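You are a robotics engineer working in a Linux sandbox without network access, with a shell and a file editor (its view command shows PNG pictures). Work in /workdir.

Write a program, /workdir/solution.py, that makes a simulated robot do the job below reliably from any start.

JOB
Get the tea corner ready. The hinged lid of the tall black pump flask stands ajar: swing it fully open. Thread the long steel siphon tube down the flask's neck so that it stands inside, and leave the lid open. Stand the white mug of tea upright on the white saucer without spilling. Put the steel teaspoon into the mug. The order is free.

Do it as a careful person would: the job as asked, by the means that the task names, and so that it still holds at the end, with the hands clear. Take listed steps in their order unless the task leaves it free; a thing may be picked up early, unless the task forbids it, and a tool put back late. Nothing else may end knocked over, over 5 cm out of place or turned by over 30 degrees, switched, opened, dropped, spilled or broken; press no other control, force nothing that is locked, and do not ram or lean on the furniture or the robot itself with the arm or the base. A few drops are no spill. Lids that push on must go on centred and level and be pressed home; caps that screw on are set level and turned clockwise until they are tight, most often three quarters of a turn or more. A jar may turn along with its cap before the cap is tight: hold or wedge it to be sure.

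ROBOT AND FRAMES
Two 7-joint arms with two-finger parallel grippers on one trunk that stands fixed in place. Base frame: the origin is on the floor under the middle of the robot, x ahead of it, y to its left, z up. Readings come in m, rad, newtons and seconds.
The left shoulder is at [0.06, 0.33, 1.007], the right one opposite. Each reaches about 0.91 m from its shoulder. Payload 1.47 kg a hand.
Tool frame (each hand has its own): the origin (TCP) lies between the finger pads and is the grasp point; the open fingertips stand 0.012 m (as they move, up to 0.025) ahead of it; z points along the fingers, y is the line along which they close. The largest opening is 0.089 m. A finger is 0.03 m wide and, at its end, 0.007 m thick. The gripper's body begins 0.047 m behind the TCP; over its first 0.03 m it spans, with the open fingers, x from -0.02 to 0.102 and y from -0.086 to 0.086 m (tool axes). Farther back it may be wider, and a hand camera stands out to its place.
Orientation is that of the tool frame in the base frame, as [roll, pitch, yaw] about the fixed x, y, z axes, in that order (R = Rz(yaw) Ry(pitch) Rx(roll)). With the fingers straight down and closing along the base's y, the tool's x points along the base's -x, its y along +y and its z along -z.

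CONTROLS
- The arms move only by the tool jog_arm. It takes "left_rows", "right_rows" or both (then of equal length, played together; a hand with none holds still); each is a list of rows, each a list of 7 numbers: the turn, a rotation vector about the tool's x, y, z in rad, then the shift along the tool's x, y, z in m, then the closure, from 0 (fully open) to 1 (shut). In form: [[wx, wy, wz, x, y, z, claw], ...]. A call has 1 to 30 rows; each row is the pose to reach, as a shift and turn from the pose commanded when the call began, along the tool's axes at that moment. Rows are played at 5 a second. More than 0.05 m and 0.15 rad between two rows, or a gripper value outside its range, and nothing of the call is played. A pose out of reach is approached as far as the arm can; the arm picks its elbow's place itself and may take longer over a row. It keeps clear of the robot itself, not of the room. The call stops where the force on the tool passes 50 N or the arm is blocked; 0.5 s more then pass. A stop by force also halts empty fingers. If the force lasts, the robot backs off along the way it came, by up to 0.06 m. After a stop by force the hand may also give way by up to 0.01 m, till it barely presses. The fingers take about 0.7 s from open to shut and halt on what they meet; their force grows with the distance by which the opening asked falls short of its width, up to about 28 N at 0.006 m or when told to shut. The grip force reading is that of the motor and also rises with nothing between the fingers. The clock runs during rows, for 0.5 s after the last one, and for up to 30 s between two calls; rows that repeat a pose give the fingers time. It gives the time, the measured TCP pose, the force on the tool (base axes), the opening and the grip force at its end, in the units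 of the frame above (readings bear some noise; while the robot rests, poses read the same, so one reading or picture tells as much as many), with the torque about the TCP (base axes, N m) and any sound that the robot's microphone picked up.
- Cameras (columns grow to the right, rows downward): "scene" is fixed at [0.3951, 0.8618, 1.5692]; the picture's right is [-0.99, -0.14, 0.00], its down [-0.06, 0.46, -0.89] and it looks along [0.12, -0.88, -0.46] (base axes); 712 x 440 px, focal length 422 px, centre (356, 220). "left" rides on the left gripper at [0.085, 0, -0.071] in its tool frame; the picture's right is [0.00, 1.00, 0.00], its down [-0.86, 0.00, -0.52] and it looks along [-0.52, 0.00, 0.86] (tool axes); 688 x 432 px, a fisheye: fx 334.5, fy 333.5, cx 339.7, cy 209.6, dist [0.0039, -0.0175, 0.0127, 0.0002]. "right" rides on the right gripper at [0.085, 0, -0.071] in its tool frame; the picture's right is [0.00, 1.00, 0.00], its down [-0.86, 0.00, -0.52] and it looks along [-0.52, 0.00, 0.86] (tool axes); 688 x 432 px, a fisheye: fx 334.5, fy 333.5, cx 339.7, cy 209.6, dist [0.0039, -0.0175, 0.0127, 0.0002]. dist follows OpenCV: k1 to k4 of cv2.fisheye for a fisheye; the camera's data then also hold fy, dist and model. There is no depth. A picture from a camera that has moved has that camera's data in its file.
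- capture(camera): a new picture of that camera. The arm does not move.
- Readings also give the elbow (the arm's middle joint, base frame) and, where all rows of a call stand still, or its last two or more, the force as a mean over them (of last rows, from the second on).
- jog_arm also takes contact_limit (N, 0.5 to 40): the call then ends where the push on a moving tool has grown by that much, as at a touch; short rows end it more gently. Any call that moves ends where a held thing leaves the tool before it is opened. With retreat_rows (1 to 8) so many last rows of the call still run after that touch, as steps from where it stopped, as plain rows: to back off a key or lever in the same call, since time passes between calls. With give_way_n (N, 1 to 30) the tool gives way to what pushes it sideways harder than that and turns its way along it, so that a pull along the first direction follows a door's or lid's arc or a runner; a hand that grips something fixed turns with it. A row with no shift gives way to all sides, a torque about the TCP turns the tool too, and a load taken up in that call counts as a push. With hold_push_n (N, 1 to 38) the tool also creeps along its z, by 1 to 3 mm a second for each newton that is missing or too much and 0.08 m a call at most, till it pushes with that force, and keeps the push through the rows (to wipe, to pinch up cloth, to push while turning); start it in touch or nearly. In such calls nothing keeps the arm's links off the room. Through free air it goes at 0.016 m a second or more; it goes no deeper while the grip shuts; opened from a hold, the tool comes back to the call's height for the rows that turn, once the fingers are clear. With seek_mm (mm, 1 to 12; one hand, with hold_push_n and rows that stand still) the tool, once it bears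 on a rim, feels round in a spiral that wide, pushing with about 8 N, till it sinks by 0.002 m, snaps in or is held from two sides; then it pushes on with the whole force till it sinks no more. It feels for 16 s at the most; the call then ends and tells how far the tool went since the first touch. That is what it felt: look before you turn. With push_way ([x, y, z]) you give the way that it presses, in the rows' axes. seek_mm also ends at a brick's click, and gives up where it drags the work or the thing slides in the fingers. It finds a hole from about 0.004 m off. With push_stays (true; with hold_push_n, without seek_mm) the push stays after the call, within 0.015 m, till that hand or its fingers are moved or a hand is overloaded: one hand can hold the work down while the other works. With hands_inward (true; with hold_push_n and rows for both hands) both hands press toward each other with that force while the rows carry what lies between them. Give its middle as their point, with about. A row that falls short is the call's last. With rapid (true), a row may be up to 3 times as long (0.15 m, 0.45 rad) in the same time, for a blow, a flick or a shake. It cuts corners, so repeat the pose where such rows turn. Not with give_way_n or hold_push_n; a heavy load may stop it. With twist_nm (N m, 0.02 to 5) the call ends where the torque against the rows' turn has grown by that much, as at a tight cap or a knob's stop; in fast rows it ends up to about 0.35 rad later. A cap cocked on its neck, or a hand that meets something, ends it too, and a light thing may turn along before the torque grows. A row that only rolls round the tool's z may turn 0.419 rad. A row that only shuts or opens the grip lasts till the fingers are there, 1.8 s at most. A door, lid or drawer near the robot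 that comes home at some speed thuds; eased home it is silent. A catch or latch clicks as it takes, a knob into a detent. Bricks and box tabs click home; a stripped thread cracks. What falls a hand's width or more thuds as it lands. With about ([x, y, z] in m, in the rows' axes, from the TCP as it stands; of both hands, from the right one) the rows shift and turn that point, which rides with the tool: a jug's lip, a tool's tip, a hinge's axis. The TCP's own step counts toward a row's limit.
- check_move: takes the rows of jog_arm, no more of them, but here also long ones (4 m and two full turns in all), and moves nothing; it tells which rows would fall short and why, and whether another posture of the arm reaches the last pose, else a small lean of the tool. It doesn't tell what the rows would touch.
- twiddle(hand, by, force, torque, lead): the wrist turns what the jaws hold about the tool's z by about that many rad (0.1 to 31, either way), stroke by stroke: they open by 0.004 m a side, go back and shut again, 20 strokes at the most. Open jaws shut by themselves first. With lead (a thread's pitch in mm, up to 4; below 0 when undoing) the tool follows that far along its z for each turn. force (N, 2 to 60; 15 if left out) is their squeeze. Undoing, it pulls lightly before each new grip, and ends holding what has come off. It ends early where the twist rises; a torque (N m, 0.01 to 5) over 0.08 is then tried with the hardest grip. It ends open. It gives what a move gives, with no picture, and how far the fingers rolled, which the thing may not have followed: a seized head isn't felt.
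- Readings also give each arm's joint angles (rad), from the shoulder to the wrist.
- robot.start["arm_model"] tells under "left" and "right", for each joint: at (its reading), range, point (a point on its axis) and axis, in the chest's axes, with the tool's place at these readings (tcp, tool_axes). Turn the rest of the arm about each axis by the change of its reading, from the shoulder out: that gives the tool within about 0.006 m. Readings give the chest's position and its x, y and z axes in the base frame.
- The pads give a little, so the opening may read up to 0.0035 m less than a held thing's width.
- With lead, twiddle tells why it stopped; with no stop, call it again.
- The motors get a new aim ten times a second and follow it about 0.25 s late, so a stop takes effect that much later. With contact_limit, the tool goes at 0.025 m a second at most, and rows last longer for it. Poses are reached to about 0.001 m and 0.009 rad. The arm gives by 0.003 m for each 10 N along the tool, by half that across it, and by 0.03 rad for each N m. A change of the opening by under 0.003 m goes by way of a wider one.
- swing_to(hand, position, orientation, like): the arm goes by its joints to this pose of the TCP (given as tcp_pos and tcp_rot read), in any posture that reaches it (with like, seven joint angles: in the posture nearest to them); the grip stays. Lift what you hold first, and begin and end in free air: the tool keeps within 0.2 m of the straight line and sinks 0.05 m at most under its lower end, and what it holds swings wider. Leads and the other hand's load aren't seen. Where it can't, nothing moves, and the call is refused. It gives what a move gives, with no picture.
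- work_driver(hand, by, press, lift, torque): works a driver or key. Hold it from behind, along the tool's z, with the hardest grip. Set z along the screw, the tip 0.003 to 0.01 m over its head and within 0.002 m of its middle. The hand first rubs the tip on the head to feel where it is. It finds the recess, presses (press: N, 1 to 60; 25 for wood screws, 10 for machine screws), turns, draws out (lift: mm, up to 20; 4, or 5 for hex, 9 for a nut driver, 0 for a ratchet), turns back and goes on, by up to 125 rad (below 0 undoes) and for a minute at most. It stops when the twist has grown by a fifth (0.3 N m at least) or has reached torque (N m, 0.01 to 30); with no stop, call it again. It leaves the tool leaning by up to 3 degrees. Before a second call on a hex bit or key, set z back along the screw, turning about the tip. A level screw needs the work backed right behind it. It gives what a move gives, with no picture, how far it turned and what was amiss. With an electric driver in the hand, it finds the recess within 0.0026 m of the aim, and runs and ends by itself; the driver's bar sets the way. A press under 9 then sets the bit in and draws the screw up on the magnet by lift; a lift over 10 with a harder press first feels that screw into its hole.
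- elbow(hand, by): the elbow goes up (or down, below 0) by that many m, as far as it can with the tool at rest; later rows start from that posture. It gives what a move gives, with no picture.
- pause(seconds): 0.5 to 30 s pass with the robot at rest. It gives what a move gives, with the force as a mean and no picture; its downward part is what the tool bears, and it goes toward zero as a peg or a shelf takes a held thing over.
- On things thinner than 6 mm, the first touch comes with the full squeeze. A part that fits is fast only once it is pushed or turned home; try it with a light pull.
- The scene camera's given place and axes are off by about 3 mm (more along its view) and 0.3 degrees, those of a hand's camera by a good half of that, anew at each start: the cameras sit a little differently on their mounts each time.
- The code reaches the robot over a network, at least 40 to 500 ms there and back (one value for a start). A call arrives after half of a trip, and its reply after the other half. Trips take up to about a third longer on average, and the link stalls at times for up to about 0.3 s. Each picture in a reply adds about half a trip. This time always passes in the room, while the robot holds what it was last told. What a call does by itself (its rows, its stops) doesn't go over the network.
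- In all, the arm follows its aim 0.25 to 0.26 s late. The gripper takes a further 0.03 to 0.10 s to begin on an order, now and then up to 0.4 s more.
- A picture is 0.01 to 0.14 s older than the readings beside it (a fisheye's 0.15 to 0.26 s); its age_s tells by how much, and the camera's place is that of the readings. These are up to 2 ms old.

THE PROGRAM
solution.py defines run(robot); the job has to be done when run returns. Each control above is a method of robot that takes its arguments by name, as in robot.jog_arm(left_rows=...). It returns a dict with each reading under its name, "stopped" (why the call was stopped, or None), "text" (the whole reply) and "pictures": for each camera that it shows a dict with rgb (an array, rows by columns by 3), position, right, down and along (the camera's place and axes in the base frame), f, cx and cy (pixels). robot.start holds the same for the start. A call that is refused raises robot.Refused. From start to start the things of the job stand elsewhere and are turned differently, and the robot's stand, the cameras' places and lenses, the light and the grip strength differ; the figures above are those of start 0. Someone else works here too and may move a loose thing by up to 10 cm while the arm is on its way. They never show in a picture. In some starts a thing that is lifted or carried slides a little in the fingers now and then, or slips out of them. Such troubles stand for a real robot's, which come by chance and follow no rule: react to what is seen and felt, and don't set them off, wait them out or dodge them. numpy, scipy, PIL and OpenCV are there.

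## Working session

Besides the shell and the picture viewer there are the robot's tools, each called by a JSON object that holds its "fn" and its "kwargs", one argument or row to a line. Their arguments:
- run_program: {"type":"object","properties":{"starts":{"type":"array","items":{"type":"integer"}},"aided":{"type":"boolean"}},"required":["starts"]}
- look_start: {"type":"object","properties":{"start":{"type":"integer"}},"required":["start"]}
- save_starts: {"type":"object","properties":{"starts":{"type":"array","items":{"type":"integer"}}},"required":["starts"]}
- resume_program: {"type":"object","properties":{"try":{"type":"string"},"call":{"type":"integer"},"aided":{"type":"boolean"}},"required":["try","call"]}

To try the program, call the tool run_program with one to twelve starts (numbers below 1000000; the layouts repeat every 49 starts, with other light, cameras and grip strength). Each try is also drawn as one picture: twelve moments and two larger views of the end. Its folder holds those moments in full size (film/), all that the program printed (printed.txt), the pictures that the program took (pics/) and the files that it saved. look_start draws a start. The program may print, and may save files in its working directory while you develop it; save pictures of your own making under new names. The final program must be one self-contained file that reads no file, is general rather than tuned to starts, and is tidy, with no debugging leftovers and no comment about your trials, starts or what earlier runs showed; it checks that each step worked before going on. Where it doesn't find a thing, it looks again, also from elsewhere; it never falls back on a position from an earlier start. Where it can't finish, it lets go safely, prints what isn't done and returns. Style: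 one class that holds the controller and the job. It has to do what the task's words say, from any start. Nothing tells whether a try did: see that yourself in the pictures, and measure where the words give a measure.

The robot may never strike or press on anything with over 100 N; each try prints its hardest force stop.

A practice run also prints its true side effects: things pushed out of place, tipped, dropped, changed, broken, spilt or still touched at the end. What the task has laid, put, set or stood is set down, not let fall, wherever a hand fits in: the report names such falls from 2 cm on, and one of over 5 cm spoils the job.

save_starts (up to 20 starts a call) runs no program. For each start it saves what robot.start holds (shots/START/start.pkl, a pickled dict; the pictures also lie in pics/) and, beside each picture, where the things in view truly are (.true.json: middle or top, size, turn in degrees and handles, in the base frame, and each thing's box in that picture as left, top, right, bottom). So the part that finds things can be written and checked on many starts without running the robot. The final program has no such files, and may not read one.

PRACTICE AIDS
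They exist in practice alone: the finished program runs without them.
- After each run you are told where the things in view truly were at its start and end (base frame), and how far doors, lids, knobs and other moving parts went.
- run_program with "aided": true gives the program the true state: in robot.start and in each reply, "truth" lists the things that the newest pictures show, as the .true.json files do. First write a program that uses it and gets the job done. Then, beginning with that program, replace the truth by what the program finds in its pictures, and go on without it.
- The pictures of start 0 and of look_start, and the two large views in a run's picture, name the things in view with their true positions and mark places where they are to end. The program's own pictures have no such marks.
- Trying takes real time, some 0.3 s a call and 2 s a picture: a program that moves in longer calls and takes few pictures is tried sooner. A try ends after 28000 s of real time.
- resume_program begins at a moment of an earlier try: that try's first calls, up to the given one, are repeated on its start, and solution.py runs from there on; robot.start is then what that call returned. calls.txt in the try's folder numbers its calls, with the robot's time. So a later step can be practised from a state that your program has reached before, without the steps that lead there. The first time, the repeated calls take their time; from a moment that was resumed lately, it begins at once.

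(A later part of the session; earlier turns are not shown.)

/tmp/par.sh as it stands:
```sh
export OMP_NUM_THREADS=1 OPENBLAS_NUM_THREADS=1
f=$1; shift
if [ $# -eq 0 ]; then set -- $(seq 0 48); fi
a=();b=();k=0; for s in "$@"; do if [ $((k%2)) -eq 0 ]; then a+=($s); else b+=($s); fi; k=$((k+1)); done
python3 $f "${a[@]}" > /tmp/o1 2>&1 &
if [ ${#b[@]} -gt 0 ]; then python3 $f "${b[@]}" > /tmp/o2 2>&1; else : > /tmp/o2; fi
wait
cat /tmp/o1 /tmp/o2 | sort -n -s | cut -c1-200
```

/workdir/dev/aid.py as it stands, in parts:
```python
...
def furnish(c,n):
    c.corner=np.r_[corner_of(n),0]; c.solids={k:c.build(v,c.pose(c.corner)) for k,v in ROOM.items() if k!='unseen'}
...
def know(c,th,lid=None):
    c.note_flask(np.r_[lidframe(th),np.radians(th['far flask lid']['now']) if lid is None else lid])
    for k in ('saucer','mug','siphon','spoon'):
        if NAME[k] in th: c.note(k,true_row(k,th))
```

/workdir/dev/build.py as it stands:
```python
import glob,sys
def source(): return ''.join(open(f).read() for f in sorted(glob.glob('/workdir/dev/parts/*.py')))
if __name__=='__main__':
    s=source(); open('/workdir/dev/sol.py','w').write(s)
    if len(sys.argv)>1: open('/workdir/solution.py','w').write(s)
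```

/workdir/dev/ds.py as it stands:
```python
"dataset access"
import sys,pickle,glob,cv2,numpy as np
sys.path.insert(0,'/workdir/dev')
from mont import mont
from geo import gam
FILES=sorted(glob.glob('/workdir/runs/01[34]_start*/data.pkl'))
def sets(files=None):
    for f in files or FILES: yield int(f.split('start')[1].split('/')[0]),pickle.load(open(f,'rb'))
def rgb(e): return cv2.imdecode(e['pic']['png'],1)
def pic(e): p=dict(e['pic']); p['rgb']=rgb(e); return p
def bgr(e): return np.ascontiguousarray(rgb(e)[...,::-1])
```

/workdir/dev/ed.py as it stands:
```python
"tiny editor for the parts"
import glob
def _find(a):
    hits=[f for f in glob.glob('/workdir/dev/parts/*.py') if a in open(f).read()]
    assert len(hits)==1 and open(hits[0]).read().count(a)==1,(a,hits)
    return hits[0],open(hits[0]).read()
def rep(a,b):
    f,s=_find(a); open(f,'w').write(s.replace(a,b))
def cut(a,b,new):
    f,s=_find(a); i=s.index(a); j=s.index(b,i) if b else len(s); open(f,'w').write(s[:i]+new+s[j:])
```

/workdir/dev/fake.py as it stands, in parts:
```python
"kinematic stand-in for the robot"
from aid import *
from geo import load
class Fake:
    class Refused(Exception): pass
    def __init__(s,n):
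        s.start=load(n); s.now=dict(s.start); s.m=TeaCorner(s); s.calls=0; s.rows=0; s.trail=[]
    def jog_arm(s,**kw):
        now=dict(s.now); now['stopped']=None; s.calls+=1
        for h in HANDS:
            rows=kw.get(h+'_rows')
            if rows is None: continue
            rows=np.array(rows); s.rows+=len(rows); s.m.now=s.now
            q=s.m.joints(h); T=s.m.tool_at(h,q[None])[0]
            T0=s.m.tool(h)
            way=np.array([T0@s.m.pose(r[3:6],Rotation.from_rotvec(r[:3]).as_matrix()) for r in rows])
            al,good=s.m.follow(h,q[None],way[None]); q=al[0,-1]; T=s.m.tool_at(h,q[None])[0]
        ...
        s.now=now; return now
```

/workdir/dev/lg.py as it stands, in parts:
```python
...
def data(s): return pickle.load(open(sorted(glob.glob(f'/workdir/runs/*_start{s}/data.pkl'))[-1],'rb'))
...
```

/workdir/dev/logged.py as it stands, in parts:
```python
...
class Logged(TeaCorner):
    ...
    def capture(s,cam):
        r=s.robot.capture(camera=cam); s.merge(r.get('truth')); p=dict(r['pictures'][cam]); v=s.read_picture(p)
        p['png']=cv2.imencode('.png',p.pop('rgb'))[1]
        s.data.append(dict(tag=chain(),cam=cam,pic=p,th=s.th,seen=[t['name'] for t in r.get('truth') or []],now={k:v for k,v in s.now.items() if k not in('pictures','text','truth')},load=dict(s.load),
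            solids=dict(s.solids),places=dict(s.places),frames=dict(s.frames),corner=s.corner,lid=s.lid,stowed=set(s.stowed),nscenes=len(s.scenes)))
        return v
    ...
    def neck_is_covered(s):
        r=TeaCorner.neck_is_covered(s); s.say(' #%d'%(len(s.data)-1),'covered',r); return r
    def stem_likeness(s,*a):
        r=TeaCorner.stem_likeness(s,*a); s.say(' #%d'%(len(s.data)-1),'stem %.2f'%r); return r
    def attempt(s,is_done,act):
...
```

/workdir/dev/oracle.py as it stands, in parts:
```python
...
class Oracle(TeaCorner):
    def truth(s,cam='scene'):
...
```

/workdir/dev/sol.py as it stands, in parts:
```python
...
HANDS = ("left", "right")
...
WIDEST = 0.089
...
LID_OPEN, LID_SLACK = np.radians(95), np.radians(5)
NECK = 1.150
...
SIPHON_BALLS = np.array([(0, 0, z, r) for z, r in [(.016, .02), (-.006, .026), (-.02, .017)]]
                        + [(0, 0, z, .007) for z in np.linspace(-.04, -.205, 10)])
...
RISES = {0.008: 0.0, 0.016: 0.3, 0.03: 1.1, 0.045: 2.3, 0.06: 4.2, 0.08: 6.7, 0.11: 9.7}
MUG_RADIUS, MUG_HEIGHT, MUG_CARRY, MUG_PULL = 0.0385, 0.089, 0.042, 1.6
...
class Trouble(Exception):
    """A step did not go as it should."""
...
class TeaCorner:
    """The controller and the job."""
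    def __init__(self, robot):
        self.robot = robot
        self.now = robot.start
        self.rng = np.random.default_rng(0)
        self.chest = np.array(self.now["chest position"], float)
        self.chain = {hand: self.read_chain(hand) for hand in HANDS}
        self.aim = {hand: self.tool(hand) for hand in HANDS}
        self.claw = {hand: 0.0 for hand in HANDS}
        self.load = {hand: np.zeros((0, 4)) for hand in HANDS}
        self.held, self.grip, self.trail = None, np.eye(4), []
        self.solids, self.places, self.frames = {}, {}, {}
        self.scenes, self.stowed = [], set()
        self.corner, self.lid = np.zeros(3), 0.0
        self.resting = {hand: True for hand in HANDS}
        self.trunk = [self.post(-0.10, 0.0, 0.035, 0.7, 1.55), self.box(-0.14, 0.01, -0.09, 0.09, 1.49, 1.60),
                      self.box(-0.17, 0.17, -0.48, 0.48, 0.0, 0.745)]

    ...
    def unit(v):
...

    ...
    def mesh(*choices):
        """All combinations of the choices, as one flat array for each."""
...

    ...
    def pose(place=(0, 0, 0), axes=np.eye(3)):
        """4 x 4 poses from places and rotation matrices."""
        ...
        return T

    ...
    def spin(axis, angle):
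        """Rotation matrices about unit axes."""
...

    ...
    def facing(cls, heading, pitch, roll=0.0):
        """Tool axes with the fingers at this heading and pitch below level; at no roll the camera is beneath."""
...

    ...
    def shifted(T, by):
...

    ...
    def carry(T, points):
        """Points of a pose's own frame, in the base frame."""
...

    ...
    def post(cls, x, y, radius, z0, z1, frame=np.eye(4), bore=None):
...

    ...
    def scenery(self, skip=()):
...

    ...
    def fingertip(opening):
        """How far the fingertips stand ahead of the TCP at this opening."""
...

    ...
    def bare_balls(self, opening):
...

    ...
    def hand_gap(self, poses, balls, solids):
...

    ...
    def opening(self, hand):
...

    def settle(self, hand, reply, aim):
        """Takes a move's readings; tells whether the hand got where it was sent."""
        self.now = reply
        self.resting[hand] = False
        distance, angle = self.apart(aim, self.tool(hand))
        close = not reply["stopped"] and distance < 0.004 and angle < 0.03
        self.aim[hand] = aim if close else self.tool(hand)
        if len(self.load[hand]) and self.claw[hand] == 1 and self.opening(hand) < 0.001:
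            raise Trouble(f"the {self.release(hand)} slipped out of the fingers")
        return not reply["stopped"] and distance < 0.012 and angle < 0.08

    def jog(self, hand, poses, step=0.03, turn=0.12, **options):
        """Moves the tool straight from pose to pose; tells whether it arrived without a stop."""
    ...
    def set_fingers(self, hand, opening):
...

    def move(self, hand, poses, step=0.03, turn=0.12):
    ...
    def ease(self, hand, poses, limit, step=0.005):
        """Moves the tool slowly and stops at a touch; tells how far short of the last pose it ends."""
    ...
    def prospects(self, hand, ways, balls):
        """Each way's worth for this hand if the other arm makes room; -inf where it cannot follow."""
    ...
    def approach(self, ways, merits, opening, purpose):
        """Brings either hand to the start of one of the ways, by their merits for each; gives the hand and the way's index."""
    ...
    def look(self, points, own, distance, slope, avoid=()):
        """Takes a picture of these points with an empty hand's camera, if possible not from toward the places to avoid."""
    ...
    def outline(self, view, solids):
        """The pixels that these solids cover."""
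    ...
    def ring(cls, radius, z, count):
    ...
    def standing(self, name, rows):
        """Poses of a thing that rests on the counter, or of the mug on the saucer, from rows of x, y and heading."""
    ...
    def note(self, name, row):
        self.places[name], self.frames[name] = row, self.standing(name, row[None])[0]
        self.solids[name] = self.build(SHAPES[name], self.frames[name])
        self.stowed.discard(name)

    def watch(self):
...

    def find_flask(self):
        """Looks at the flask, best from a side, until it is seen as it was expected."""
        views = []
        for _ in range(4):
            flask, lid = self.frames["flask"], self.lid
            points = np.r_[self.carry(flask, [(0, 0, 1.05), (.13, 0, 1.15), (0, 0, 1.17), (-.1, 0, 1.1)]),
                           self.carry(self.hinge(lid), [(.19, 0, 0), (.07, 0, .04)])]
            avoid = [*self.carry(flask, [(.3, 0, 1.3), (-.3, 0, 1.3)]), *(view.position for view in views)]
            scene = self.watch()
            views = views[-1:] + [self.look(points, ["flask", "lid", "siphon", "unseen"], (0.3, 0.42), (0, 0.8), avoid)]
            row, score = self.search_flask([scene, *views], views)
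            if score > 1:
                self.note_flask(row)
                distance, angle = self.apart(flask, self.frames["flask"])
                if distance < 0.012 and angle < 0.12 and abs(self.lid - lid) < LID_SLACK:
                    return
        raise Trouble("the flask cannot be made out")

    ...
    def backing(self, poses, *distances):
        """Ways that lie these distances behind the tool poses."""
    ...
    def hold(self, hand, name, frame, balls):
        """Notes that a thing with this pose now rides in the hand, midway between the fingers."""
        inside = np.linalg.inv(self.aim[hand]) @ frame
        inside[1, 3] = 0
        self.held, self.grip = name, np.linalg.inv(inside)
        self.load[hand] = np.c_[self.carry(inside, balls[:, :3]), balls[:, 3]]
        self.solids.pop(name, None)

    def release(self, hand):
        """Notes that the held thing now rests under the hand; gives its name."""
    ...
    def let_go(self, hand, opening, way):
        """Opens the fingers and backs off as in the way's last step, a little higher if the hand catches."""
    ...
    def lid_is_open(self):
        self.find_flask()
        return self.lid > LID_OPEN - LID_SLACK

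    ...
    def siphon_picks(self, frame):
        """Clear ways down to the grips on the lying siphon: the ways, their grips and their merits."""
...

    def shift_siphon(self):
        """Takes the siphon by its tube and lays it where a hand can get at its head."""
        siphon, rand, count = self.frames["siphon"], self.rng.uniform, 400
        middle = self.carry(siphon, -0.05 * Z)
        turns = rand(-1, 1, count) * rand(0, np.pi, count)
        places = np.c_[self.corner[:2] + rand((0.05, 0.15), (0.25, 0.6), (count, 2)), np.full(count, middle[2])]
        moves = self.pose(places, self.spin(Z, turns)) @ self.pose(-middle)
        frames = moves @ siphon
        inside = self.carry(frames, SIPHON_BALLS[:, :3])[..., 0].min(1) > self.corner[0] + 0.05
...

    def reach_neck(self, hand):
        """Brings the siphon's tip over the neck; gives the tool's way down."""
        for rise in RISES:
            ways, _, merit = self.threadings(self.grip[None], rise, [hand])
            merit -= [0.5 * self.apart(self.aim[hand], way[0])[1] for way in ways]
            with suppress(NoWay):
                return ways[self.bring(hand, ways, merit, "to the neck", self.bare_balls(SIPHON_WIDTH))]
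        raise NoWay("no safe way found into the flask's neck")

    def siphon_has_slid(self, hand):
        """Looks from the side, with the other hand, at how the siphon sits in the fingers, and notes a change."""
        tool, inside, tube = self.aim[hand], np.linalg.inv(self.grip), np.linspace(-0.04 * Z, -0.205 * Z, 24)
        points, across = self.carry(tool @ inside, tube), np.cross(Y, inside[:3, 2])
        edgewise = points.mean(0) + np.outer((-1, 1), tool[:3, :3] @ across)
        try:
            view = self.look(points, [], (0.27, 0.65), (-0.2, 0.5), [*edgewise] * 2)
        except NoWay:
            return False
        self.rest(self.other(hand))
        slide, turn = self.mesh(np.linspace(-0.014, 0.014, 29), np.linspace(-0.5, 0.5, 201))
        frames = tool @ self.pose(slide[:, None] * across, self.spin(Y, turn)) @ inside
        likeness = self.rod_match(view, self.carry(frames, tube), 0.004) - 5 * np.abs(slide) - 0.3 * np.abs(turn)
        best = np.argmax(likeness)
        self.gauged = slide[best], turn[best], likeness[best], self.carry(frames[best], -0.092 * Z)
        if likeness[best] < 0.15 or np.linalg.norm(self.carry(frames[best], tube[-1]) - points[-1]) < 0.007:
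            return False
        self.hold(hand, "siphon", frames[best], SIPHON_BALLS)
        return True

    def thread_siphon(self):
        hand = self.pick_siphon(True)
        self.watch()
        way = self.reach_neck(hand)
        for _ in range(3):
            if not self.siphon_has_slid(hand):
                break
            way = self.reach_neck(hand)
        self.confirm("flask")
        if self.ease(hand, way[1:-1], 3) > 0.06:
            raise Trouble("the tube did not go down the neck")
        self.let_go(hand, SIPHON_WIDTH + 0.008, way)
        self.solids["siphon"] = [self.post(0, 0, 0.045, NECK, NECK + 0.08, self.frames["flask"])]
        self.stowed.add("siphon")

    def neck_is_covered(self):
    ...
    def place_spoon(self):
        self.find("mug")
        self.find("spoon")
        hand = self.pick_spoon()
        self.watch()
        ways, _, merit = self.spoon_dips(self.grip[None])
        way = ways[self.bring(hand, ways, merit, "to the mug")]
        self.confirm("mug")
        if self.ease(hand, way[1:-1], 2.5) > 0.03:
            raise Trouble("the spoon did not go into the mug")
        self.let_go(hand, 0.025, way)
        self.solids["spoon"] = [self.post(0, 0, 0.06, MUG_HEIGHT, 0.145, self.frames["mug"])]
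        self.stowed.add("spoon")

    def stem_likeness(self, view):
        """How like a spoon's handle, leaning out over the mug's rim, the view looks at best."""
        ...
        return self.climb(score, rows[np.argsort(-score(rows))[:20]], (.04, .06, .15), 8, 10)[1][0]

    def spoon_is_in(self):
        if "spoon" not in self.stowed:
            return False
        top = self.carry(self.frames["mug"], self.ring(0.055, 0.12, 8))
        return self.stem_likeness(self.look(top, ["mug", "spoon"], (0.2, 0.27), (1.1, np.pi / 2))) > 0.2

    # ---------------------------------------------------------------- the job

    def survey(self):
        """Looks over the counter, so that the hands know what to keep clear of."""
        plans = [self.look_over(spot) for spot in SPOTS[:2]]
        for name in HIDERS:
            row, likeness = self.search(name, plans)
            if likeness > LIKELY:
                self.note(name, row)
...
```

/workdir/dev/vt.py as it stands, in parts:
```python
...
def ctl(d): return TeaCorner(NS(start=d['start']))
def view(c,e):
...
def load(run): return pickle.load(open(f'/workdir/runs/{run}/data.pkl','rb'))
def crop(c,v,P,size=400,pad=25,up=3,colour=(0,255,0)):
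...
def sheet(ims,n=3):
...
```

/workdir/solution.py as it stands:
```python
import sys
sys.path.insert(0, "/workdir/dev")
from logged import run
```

View /workdir/view/m.png

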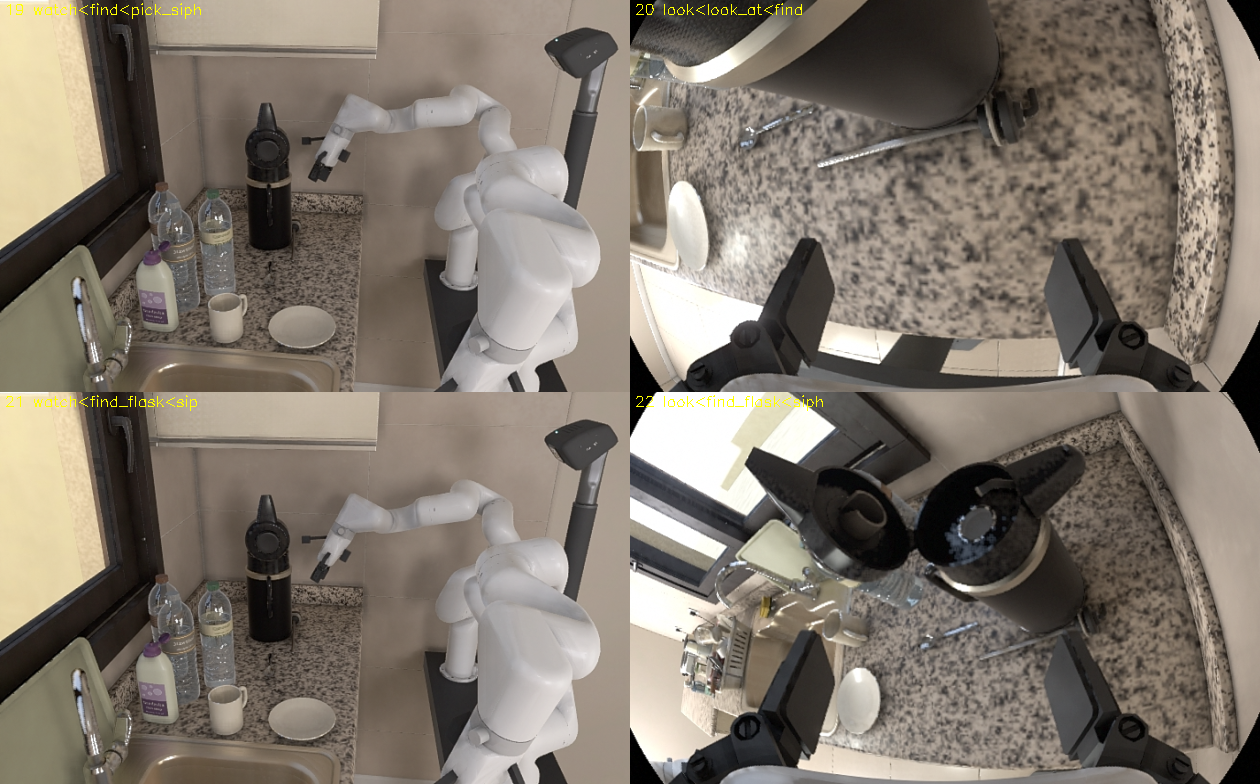

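```bash
cd /workdir && cat > /tmp/e.py <<'E'
from ed import *
cut('''    def shift_siphon(self):''','''    def reach_neck(''','''    def siphon_moves(self):
        """The best low paths that bring the lying siphon to where a hand can get at its head, and their merits."""
        siphon, rand, count, part = self.frames["siphon"], self.rng.uniform, 600, np.linspace(0, 1, 7)
        middle, turns = self.carry(siphon, -0.05 * Z), rand(-1, 1, count) * rand(0, np.pi, count)
        shifts = np.c_[self.corner[:2] + rand((0.05, 0.1), (0.3, 0.6), (count, 2)) - middle[:2], np.zeros(count)]
        paths = self.pose(middle + shifts[:, None] * part[:, None], self.spin(Z, turns[:, None] * part))
        paths = paths @ self.pose(-middle) @ siphon
        gaps = self.hand_gap(paths, SIPHON_BALLS, self.scenery(["counter", "siphon", "spoon"]))
        free = (gaps[:, 1:].min(1) > np.minimum(gaps[:, 0], 0.005)) & (gaps[:, -1] > 0.02)
        free &= self.hand_gap(paths[:, -1], SIPHON_BALLS, self.solids.get("spoon", [])) > 0.01
        free &= self.carry(paths[:, -1], SIPHON_BALLS[:, :3])[..., 0].min(1) > self.corner[0] + 0.05
        merit = (np.array([np.sum(self.siphon_picks(path[-1])[2]) for path in paths[free]]) / 40 - paths[free, -1, 1, 2]
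                 - 3 * np.linalg.norm(shifts[free], axis=1) - 0.2 * np.abs(turns[free]))
        best = np.argsort(-merit)[:16]
        return paths[free][best], merit[best]

    def shift_siphon(self):
        """Takes the siphon by its tube and lays it where a hand can get at its head."""
        along, slant, lean, roll, short = self.mesh(np.linspace(0.05, 0.19, 5), np.linspace(-0.8, 0.8, 5), (-0.3, 0, 0.3),
                                                    (0, np.pi), (0.015, 0.019, 0.022))
        axes = self.spin(Z, lean) @ self.facing(0.0, slant, roll)
        grips, balls = self.pose(-along[:, None] * Z - short[:, None] * axes[..., 2], axes), self.bare_balls(0.028)
        clear = self.hand_gap(self.frames["siphon"] @ grips, balls, self.solids["counter"]) > 0.001
        paths, merit = self.siphon_moves()
        merit = (merit[:, None] - (6 * along + np.abs(slant) + np.abs(lean) + 100 * short)[clear]).ravel()
        tools = (paths[:, None] @ grips[clear, None]).reshape(-1, *paths.shape[1:])
        ways = np.concatenate([self.backing(tools[:, 0], 0.08, 0.03, 0.0), self.shifted(tools, 0.02 * Z),
                               self.backing(tools[:, -1], 0.0, 0.07)], 1)
        room = self.hand_gap(ways, balls, self.scenery(["counter", "siphon", "spoon"])).min(1)
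        merit += np.minimum(room, 0.03) / 0.03
        good = np.array([k for k in np.argsort(-merit) if room[k] > 0.006][:300], int)
        hand, k = self.approach(ways[good], dict.fromkeys(HANDS, merit[good]), 0.028, "to shift the siphon")
        way = ways[good[k]]
        self.take(hand, "siphon", way[:3], (0.003, 0.012))
        self.hold(hand, "siphon", self.frames["siphon"], SIPHON_BALLS)
        self.move(hand, way[3:-2], step=0.012, turn=0.06)
        self.ease(hand, way[-2:-1], 3, step=0.004)
        self.let_go(hand, 0.028, way)

''')
rep('''        if len(self.load[hand]) and self.claw[hand] == 1 and self.opening(hand) < 0.001:
            raise Trouble(f"the {self.release(hand)} slipped out of the fingers")
''','''        if len(self.load[hand]) and self.claw[hand] == 1 and self.opening(hand) < 0.3 * self.width:
            name = self.release(hand)
            self.set_fingers(hand, 0.01)
            raise Trouble(f"the {name} slipped out of the fingers")
''')
rep('''self.held, self.grip, self.trail = None, np.eye(4), []''','''self.held, self.grip, self.width, self.trail = None, np.eye(4), 0.0, []''')
rep('''self.held, self.grip = name, np.linalg.inv(inside)''','''self.held, self.grip, self.width = name, np.linalg.inv(inside), self.opening(hand)''')
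rep('''    def find_flask(self):
        """Looks at the flask, best from a side, until it is seen as it was expected."""''','''    def find_flask(self, sides):
        """Looks at the flask from one side or two, until it is seen as it was expected."""''')
rep('''if distance < 0.012 and angle < 0.12 and abs(self.lid - lid) < LID_SLACK:''','''if len(views) >= sides and distance < 0.012 and angle < 0.12 and abs(self.lid - lid) < LID_SLACK:''')
rep('''        self.find_flask()
        return self.lid >''','''        self.find_flask(1)
        return self.lid >''')
rep('''        self.find_flask()
        return "siphon" in''','''        self.find_flask(1 if "siphon" in self.stowed else 2)
        return "siphon" in''')
E
dev/py /tmp/e.py; python3 dev/build.py
cat > /tmp/t3.py <<'E'
"random drops of the siphon near the flask: can it be got back?"
import sys; sys.path.insert(0,'/workdir/dev')
from fake import *
class O(TeaCorner):
    def confirm(s,h): pass
    def find(s,n): pass
    def watch(s): pass
    def siphon_has_slid(s,h): return False
    def take(s,h,n,way,w): s.move(h,way); s.claw[h]=1-(w[0]+0.008)/WIDEST; s.jog(h,[s.aim[h]]); s.trail=[s.aim[h]]; s.notes.append(n[:3]+':'+h[0]+('T' if w[0]<.01 else ''))
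    def reach_neck(s,h):
        w=TeaCorner.reach_neck(s,h); s.notes.append('r%.0f'%(1000*list(RISES)[11-len(w)])); return w
    def shift_siphon(s):
        try: TeaCorner.shift_siphon(s)
        except NoWay: s.notes.append('NOSHIFT'); raise
for s in [int(a) for a in sys.argv[1:]] or range(49):
    f=Fake(s%49); c=O(f); c.notes=[]; furnish(c,s%49); th=truth(s%49); know(c,th,LID_OPEN); rng=np.random.default_rng(s)
    fl=c.frames['flask'][:3,3]; mid0=c.carry(c.frames['siphon'],-0.08*Z)
    while True:
        a=rng.uniform(-np.pi,np.pi); mid=(mid0+(fl-mid0)*rng.uniform(0,1))[:2]+rng.normal(0,.06,2)
        row=np.r_[mid+0.08*np.array([np.cos(a),np.sin(a)]),a]; F=c.standing('siphon',row[None])
        if c.hand_gap(F,SIPHON_BALLS,c.scenery(['counter','siphon','spoon']))[0]>-0.002 and c.carry(F[0],SIPHON_BALLS[:,:3])[:,0].min()>c.corner[0]: break
    if s==7: row=np.array([0.629,-0.315,4.829])
    c.note('siphon',row); t0=time.time(); line='%2d head %s %4d '%(s,np.round(100*(row[:2]-fl[:2])).astype(int),np.degrees(row[2]))
    try: c.thread_siphon()
    except Trouble as e: line+=str(e)[-12:]
    print(line,*c.notes,flush=True)
E
time bash /tmp/par.sh /tmp/t3.py | paste - - | expand -t 60
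```

```text
 0 head [-1 16]   49  sip:r r30                              1 head [-17   4]  -67  sip:r r30
 2 head [-19 -11]  -85  sip:r r45                            3 head [-20   5] -149  sip:r r45
 4 head [-10  13]  159  sip:l r45                            5 head [  8 -14]  -23 flask's neck sip:r
 6 head [-8 22]   62  sip:l r45                              7 head [-7 -7]  276 o the siphon NOSHIFT
 8 head [-5 -9]  -62  sip:lT sip:r r16                       9 head [-36  21]  133  sip:r r30
10 head [-29  11]  164  sip:r r45                           11 head [-10   1] -133 o the siphon NOSHIFT
12 head [-11  -3]  -54  sip:lT sip:r r8                     13 head [-11   6]   80  sip:rT sip:r r8
14 head [-26   1]  119  sip:r r45                           15 head [-11   5]   69  sip:lT sip:r r16
16 head [ 1 20]   24  sip:rT sip:r r16                      17 head [-28   9]  124  sip:r r8
18 head [-17  -3] -134  sip:l r30                           19 head [-32  -1] -162  sip:r r45
20 head [-12  13]   69  sip:r r16                           21 head [-23  22]  101  sip:r r45
22 head [13  6]  -14 o the siphon NOSHIFT                   23 head [-8  6]   77  sip:rT sip:r r45
24 head [-19  -5]  -61  sip:r r16                           25 head [-20 -17] -122  sip:r r16
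26 head [-9 16]   -3  sip:rT sip:r r8                       27 head [-8 13]   71  sip:r r45
28 head [-12   0] -126  sip:r r45                           29 head [-17   4] -161  sip:r r30
30 head [-18  -5]  -95  sip:r r45                           31 head [-12  18]   63  sip:r r45
32 head [-17   3] -122  sip:r r16                           33 head [-8  7]   31  sip:lT sip:l r8
34 head [-30  14]   93  sip:r r45                           35 head [-15  -5]  145  sip:r r8
36 head [-24  -2] -114  sip:r r45                           37 head [-16  14]   73  sip:l r45
38 head [-20  20]  155  sip:r r8                            39 head [ 5 18]   28  sip:rT sip:r r30
40 head [-8 14]   82  sip:r r16                             41 head [-18   5]  125  sip:r r8
42 head [-11   2] -133 o the siphon NOSHIFT                 43 head [-21   9]   54  sip:r r8
44 head [-16  12] -135  sip:l r60                           45 head [-6 12]   26  sip:lT sip:r r16
46 head [-30  24]  146  sip:r r8                            47 head [-16  -2]   87  sip:r r16
48 head [-20  18]   97  sip:r r45                           
real	4m36.857s
user	8m38.591s
sys	0m10.471s
```

```bash
cd /workdir && cat > /tmp/t4.py <<'E'
import sys; src=open('/tmp/t3.py').read()
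src=src.replace("    def shift_siphon(s):","""    def siphon_moves(s):
        r=TeaCorner.siphon_moves(s); print('moves',len(r[1]),r[1][:3]); return r
    def approach(s,ways,merits,op,purpose):
        print(purpose,len(ways),[np.isfinite(s.prospects(h,ways,s.bare_balls(op))).sum() for h in HANDS]); return TeaCorner.approach(s,ways,merits,op,purpose)
    def shift_siphon(s):""")
exec(src)
E
dev/py /tmp/t4.py 7 11 42 5
```

```text
moves 16 [1.511 1.465 1.455]
to shift the siphon 0 [np.int64(0), np.int64(0)]
to the siphon 0 [np.int64(0), np.int64(0)]
 7 head [-7 -7]  276 o the siphon NOSHIFT
moves 16 [1.609 1.59  1.571]
to shift the siphon 0 [np.int64(0), np.int64(0)]
to the siphon 0 [np.int64(0), np.int64(0)]
11 head [-10   1] -133 o the siphon NOSHIFT
moves 16 [1.712 1.711 1.702]
to shift the siphon 0 [np.int64(0), np.int64(0)]
to the siphon 0 [np.int64(0), np.int64(0)]
42 head [-11   2] -133 o the siphon NOSHIFT
to the siphon 17 [np.int64(0), np.int64(6)]
 5 head [  8 -14]  -23 flask's neck sip:r
```

```bash
cd /workdir && cat > /tmp/e.py <<'E'
from ed import *
cut('''        along, slant, lean, roll, short = self.mesh(''','''        clear = self.hand_gap(self.frames["siphon"] @ grips''','''        along, slant, lean, roll, depth = self.mesh(np.linspace(0.05, 0.19, 6), np.linspace(-0.9, 0.9, 7), (-0.3, 0, 0.3),
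                                                    (0, np.pi), (0.004, 0.007, 0.011))
        axes = self.spin(Z, lean) @ self.facing(0.0, slant, roll)
        short = self.fingertip(0.028) - (depth - 0.015 * np.abs(np.sin(slant))) / np.cos(slant)
        grips, balls = self.pose(-along[:, None] * Z - short[:, None] * axes[..., 2], axes), self.bare_balls(0.028)
''')
rep('''(6 * along + np.abs(slant) + np.abs(lean) + 100 * short)[clear]''','''(6 * along + np.abs(slant) + np.abs(lean) - 100 * depth)[clear]''')
E
dev/py /tmp/e.py; python3 dev/build.py; time dev/py /tmp/t4.py 7 11 42 22
```

```text
moves 16 [1.511 1.465 1.455]
to shift the siphon 179 [np.int64(157), np.int64(81)]
to the siphon 44 [np.int64(0), np.int64(40)]
 7 head [-7 -7]  276  sip:lT sip:r r45
moves 16 [1.609 1.59  1.571]
to shift the siphon 0 [np.int64(0), np.int64(0)]
to the siphon 0 [np.int64(0), np.int64(0)]
11 head [-10   1] -133 o the siphon NOSHIFT
moves 16 [1.712 1.711 1.702]
to shift the siphon 0 [np.int64(0), np.int64(0)]
to the siphon 0 [np.int64(0), np.int64(0)]
42 head [-11   2] -133 o the siphon NOSHIFT
moves 16 [0.698 0.652 0.617]
to shift the siphon 42 [np.int64(34), np.int64(27)]
to the siphon 36 [np.int64(0), np.int64(14)]
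22 head [13  6]  -14  sip:lT sip:r r30
real	1m30.505s
user	1m24.103s
sys	0m4.489s
```

```bash
cd /workdir && cat > /tmp/e.py <<'E'
from ed import *
rep('''likeness[best] < 0.15 or''','''likeness[best] < 0.4 or''')
E
dev/py /tmp/e.py; python3 dev/build.py; cat > /tmp/a.py <<'E'
from vt import *
import glob
for f in sorted(glob.glob('/workdir/runs/01[56]*/data.pkl')):
    d=pickle.load(open(f,'rb')); c=ctl(d); out=[]
    for i,e in enumerate(d['data']):
        if e['cam']=='scene' or 'mug' not in e['frames'] or not e['tag'].startswith('look'): continue
        v=view(c,e); m=c.frames['mug'][:3,3]; ray=m+0.1*Z-v.position
        if np.linalg.norm(ray)>0.33 or c.unit(ray)@v.axes[2]<0.93: continue
        sp=np.array(e['th']['teaspoon']['centre']); inn=sp[2]>0.95
        out.append('%s%d:%.2f'%('+' if inn else '-',i,c.stem_likeness(v)))
    print(f.split('/')[-2],*out)
E
dev/py /tmp/a.py
```

```text
015_start131 -23:0.02 -30:0.09 -37:0.05 -44:0.11 -51:0.27 -58:0.12 -60:0.12 +68:0.91 +72:0.66 +76:0.94 +80:0.79 +84:0.81 +88:0.92 +92:0.95
015_start7 -59:0.96 -66:0.42 -73:0.00 -80:0.07 -87:0.86 -94:0.09 -96:0.10 -101:0.18 -114:0.75 +133:0.98 +137:0.99 +141:0.84 +145:0.96 +149:0.97 +153:0.99 +157:0.99
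016_start146 -26:0.16 -31:0.01 -33:-0.04 -35:0.05 +42:0.58 +44:0.89 +46:0.84
016_start2 -26:0.82 -31:0.01 -33:0.12 -35:0.15 +42:0.96 +46:0.99
016_start205 -25:0.16 -30:-0.00 -32:0.19 -34:0.04 -37:0.19 +43:0.90 +45:0.74 +47:0.96
016_start44 -23:0.75 -28:-0.03 -30:-0.10 -32:-0.21 -35:0.31 +45:0.99 +49:0.95
016_start67 -30:0.99 -35:0.01 -37:0.02 -39:-0.01 -43:0.61 -53:0.06 -57:1.00 +72:0.69 +74:0.86 +76:0.96
016_start7 -36:0.97 -41:-0.06 -43:0.19 -45:0.23 -52:-0.06 +59:0.34 +63:0.98
```

```bash
cd /workdir && cat > /tmp/a.py <<'E'
from vt import *
ims=[]
for run,idx in (('015_start7',(59,87)),('016_start67',(57,43,72)),('016_start7',(36,59,63)),('016_start146',(42,44)),('016_start205',(45,)),('016_start2',(42,))):
    d=load(run); c=ctl(d)
    for i in idx:
        v=view(c,d['data'][i]); P=c.carry(c.frames['mug'],c.ring(.05,.11,4)); ims.append(crop(c,v,P,size=300,pad=15))
sheet(ims,4)
E
dev/py /tmp/a.py
```

```text
(no output)
```

View /workdir/view/m.png

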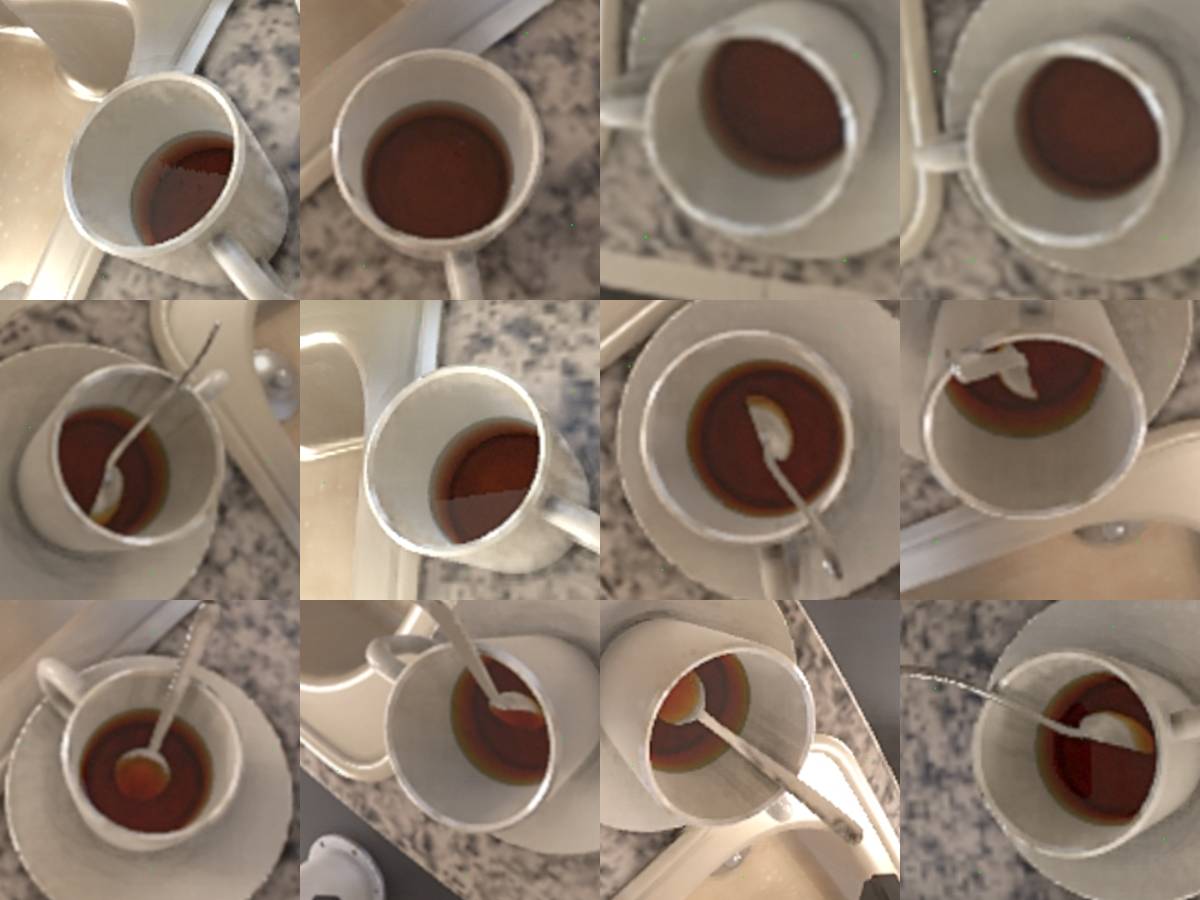

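```bash
cd /workdir && cat > /tmp/e.py <<'E'
from ed import *
cut('''    def stem_likeness(''','''    # ---------------------------------------------------------------- the job''','''    def tea_hidden(self, view):
        """The part of the dark pool of tea that something lighter hides."""
        mouth = self.outline(view, [self.post(0, 0, 0.03, MUG_HEIGHT, MUG_HEIGHT, self.frames["mug"])])
        blue = view.rgb[..., 2]
        tea = np.uint8(blue < 0.45 * np.percentile(blue[cv2.dilate(mouth, np.ones((15, 15))) > 0], 80)) * mouth
        if tea.sum() < 200:
            raise Trouble("the tea cannot be made out")
        pool = cv2.fillConvexPoly(np.zeros_like(tea), cv2.convexHull(cv2.findNonZero(tea)), 1)
        return 1 - cv2.mean(tea, cv2.erode(pool, np.ones((5, 5))))[0]

    def spoon_is_in(self):
        if "spoon" not in self.stowed:
            return False
        self.find("mug")
        rim = self.carry(self.frames["mug"], self.ring(MUG_RADIUS, MUG_HEIGHT, 8))
        return self.tea_hidden(self.look(rim, ["mug", "spoon"], (0.2, 0.27), (1.3, np.pi / 2))) > 0.02

''')
E
dev/py /tmp/e.py; python3 dev/build.py; sed -i 's/def stem_likeness/def tea_hidden/; s/TeaCorner.stem_likeness/TeaCorner.tea_hidden/; s/stem %.2f/tea %.3f/' dev/logged.py; cat > /tmp/a.py <<'E'
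from vt import *
import glob
for f in sorted(glob.glob('/workdir/runs/01[56]*/data.pkl')):
    d=pickle.load(open(f,'rb')); c=ctl(d); out=[]
    for i,e in enumerate(d['data']):
        if e['cam']=='scene' or 'mug' not in e['frames'] or not e['tag'].startswith('look'): continue
        v=view(c,e); m=c.frames['mug'][:3,3]; ray=m+0.1*Z-v.position
        if np.linalg.norm(ray)>0.33 or c.unit(ray)@v.axes[2]<0.93 or c.unit(ray)[2]>-0.9: continue
        sp=np.array(e['th']['teaspoon']['centre']); inn=sp[2]>0.95
        try: out.append('%s%d:%.3f'%('+' if inn else '-',i,c.tea_hidden(v)))
        except Trouble: out.append('T')
    print(f.split('/')[-2],*out)
E
dev/py /tmp/a.py
```

```text
015_start131 -23:0.000 -30:0.000 -37:0.000 -44:0.000 -51:0.000 -58:0.000 -60:0.000
015_start7 -66:0.000 -73:0.000 -80:0.000 -87:0.000 -94:0.000 -96:0.000 -101:0.000
016_start146 -26:0.000 -31:0.000 -33:0.000 -35:0.000 +42:0.079
016_start2 -31:0.000 -33:0.000 -35:0.000 +42:0.161
016_start205 -25:0.000 -30:0.000 -32:0.000 -34:0.000 -37:0.000 +43:0.220
016_start44 -28:0.000 -30:0.000 -32:0.000 -35:0.000 +45:0.086
016_start67 -30:0.000 -35:0.000 -37:0.000 -39:0.000 -43:0.000 -53:0.000 -57:0.000 +72:0.163
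016_start7 -41:0.000 -43:0.000 -45:0.000 -52:0.000 +59:0.123
```

```bash
cd /workdir && cat > /tmp/e.py <<'E'
from ed import *
rep('''self.scenes, self.stowed = [], set()''','''self.scenes, self.lifted = [], set()''')
rep('''        self.stowed.discard(name)
''','')
rep('''        self.solids.pop(name, None)
''','''        self.solids.pop(name, None)
        self.lifted.add(name)
''')
rep('''        self.solids["siphon"] = [self.post(0, 0, 0.045, NECK, NECK + 0.08, self.frames["flask"])]
        self.stowed.add("siphon")
''','')
rep('''        self.find_flask(1 if "siphon" in self.stowed else 2)
        return "siphon" in self.stowed and self.neck_is_covered()
''','''        self.find_flask(2)
        if "siphon" not in self.lifted or not self.neck_is_covered():
            return False
        self.solids["siphon"] = [self.post(0, 0, 0.035, NECK, NECK + 0.05, self.frames["flask"])]
        return True
''')
rep('''        self.solids["spoon"] = [self.post(0, 0, 0.06, MUG_HEIGHT, 0.145, self.frames["mug"])]
        self.stowed.add("spoon")
''','')
rep('''        if "spoon" not in self.stowed:
            return False
        self.find("mug")
''','''        if "spoon" not in self.lifted:
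            return False
        self.solids["spoon"] = [self.post(0, 0, 0.06, MUG_HEIGHT, 0.145, self.frames["mug"])]
        self.find("mug")
''')
E
dev/py /tmp/e.py; python3 dev/build.py; sed -i 's/stowed=set(s.stowed)/lifted=set(s.lifted)/' dev/logged.py; grep -n stowed dev/parts/* dev/*.py | head; cat solution.py
```

```text
import sys
sys.path.insert(0, "/workdir/dev")
from logged import run
```

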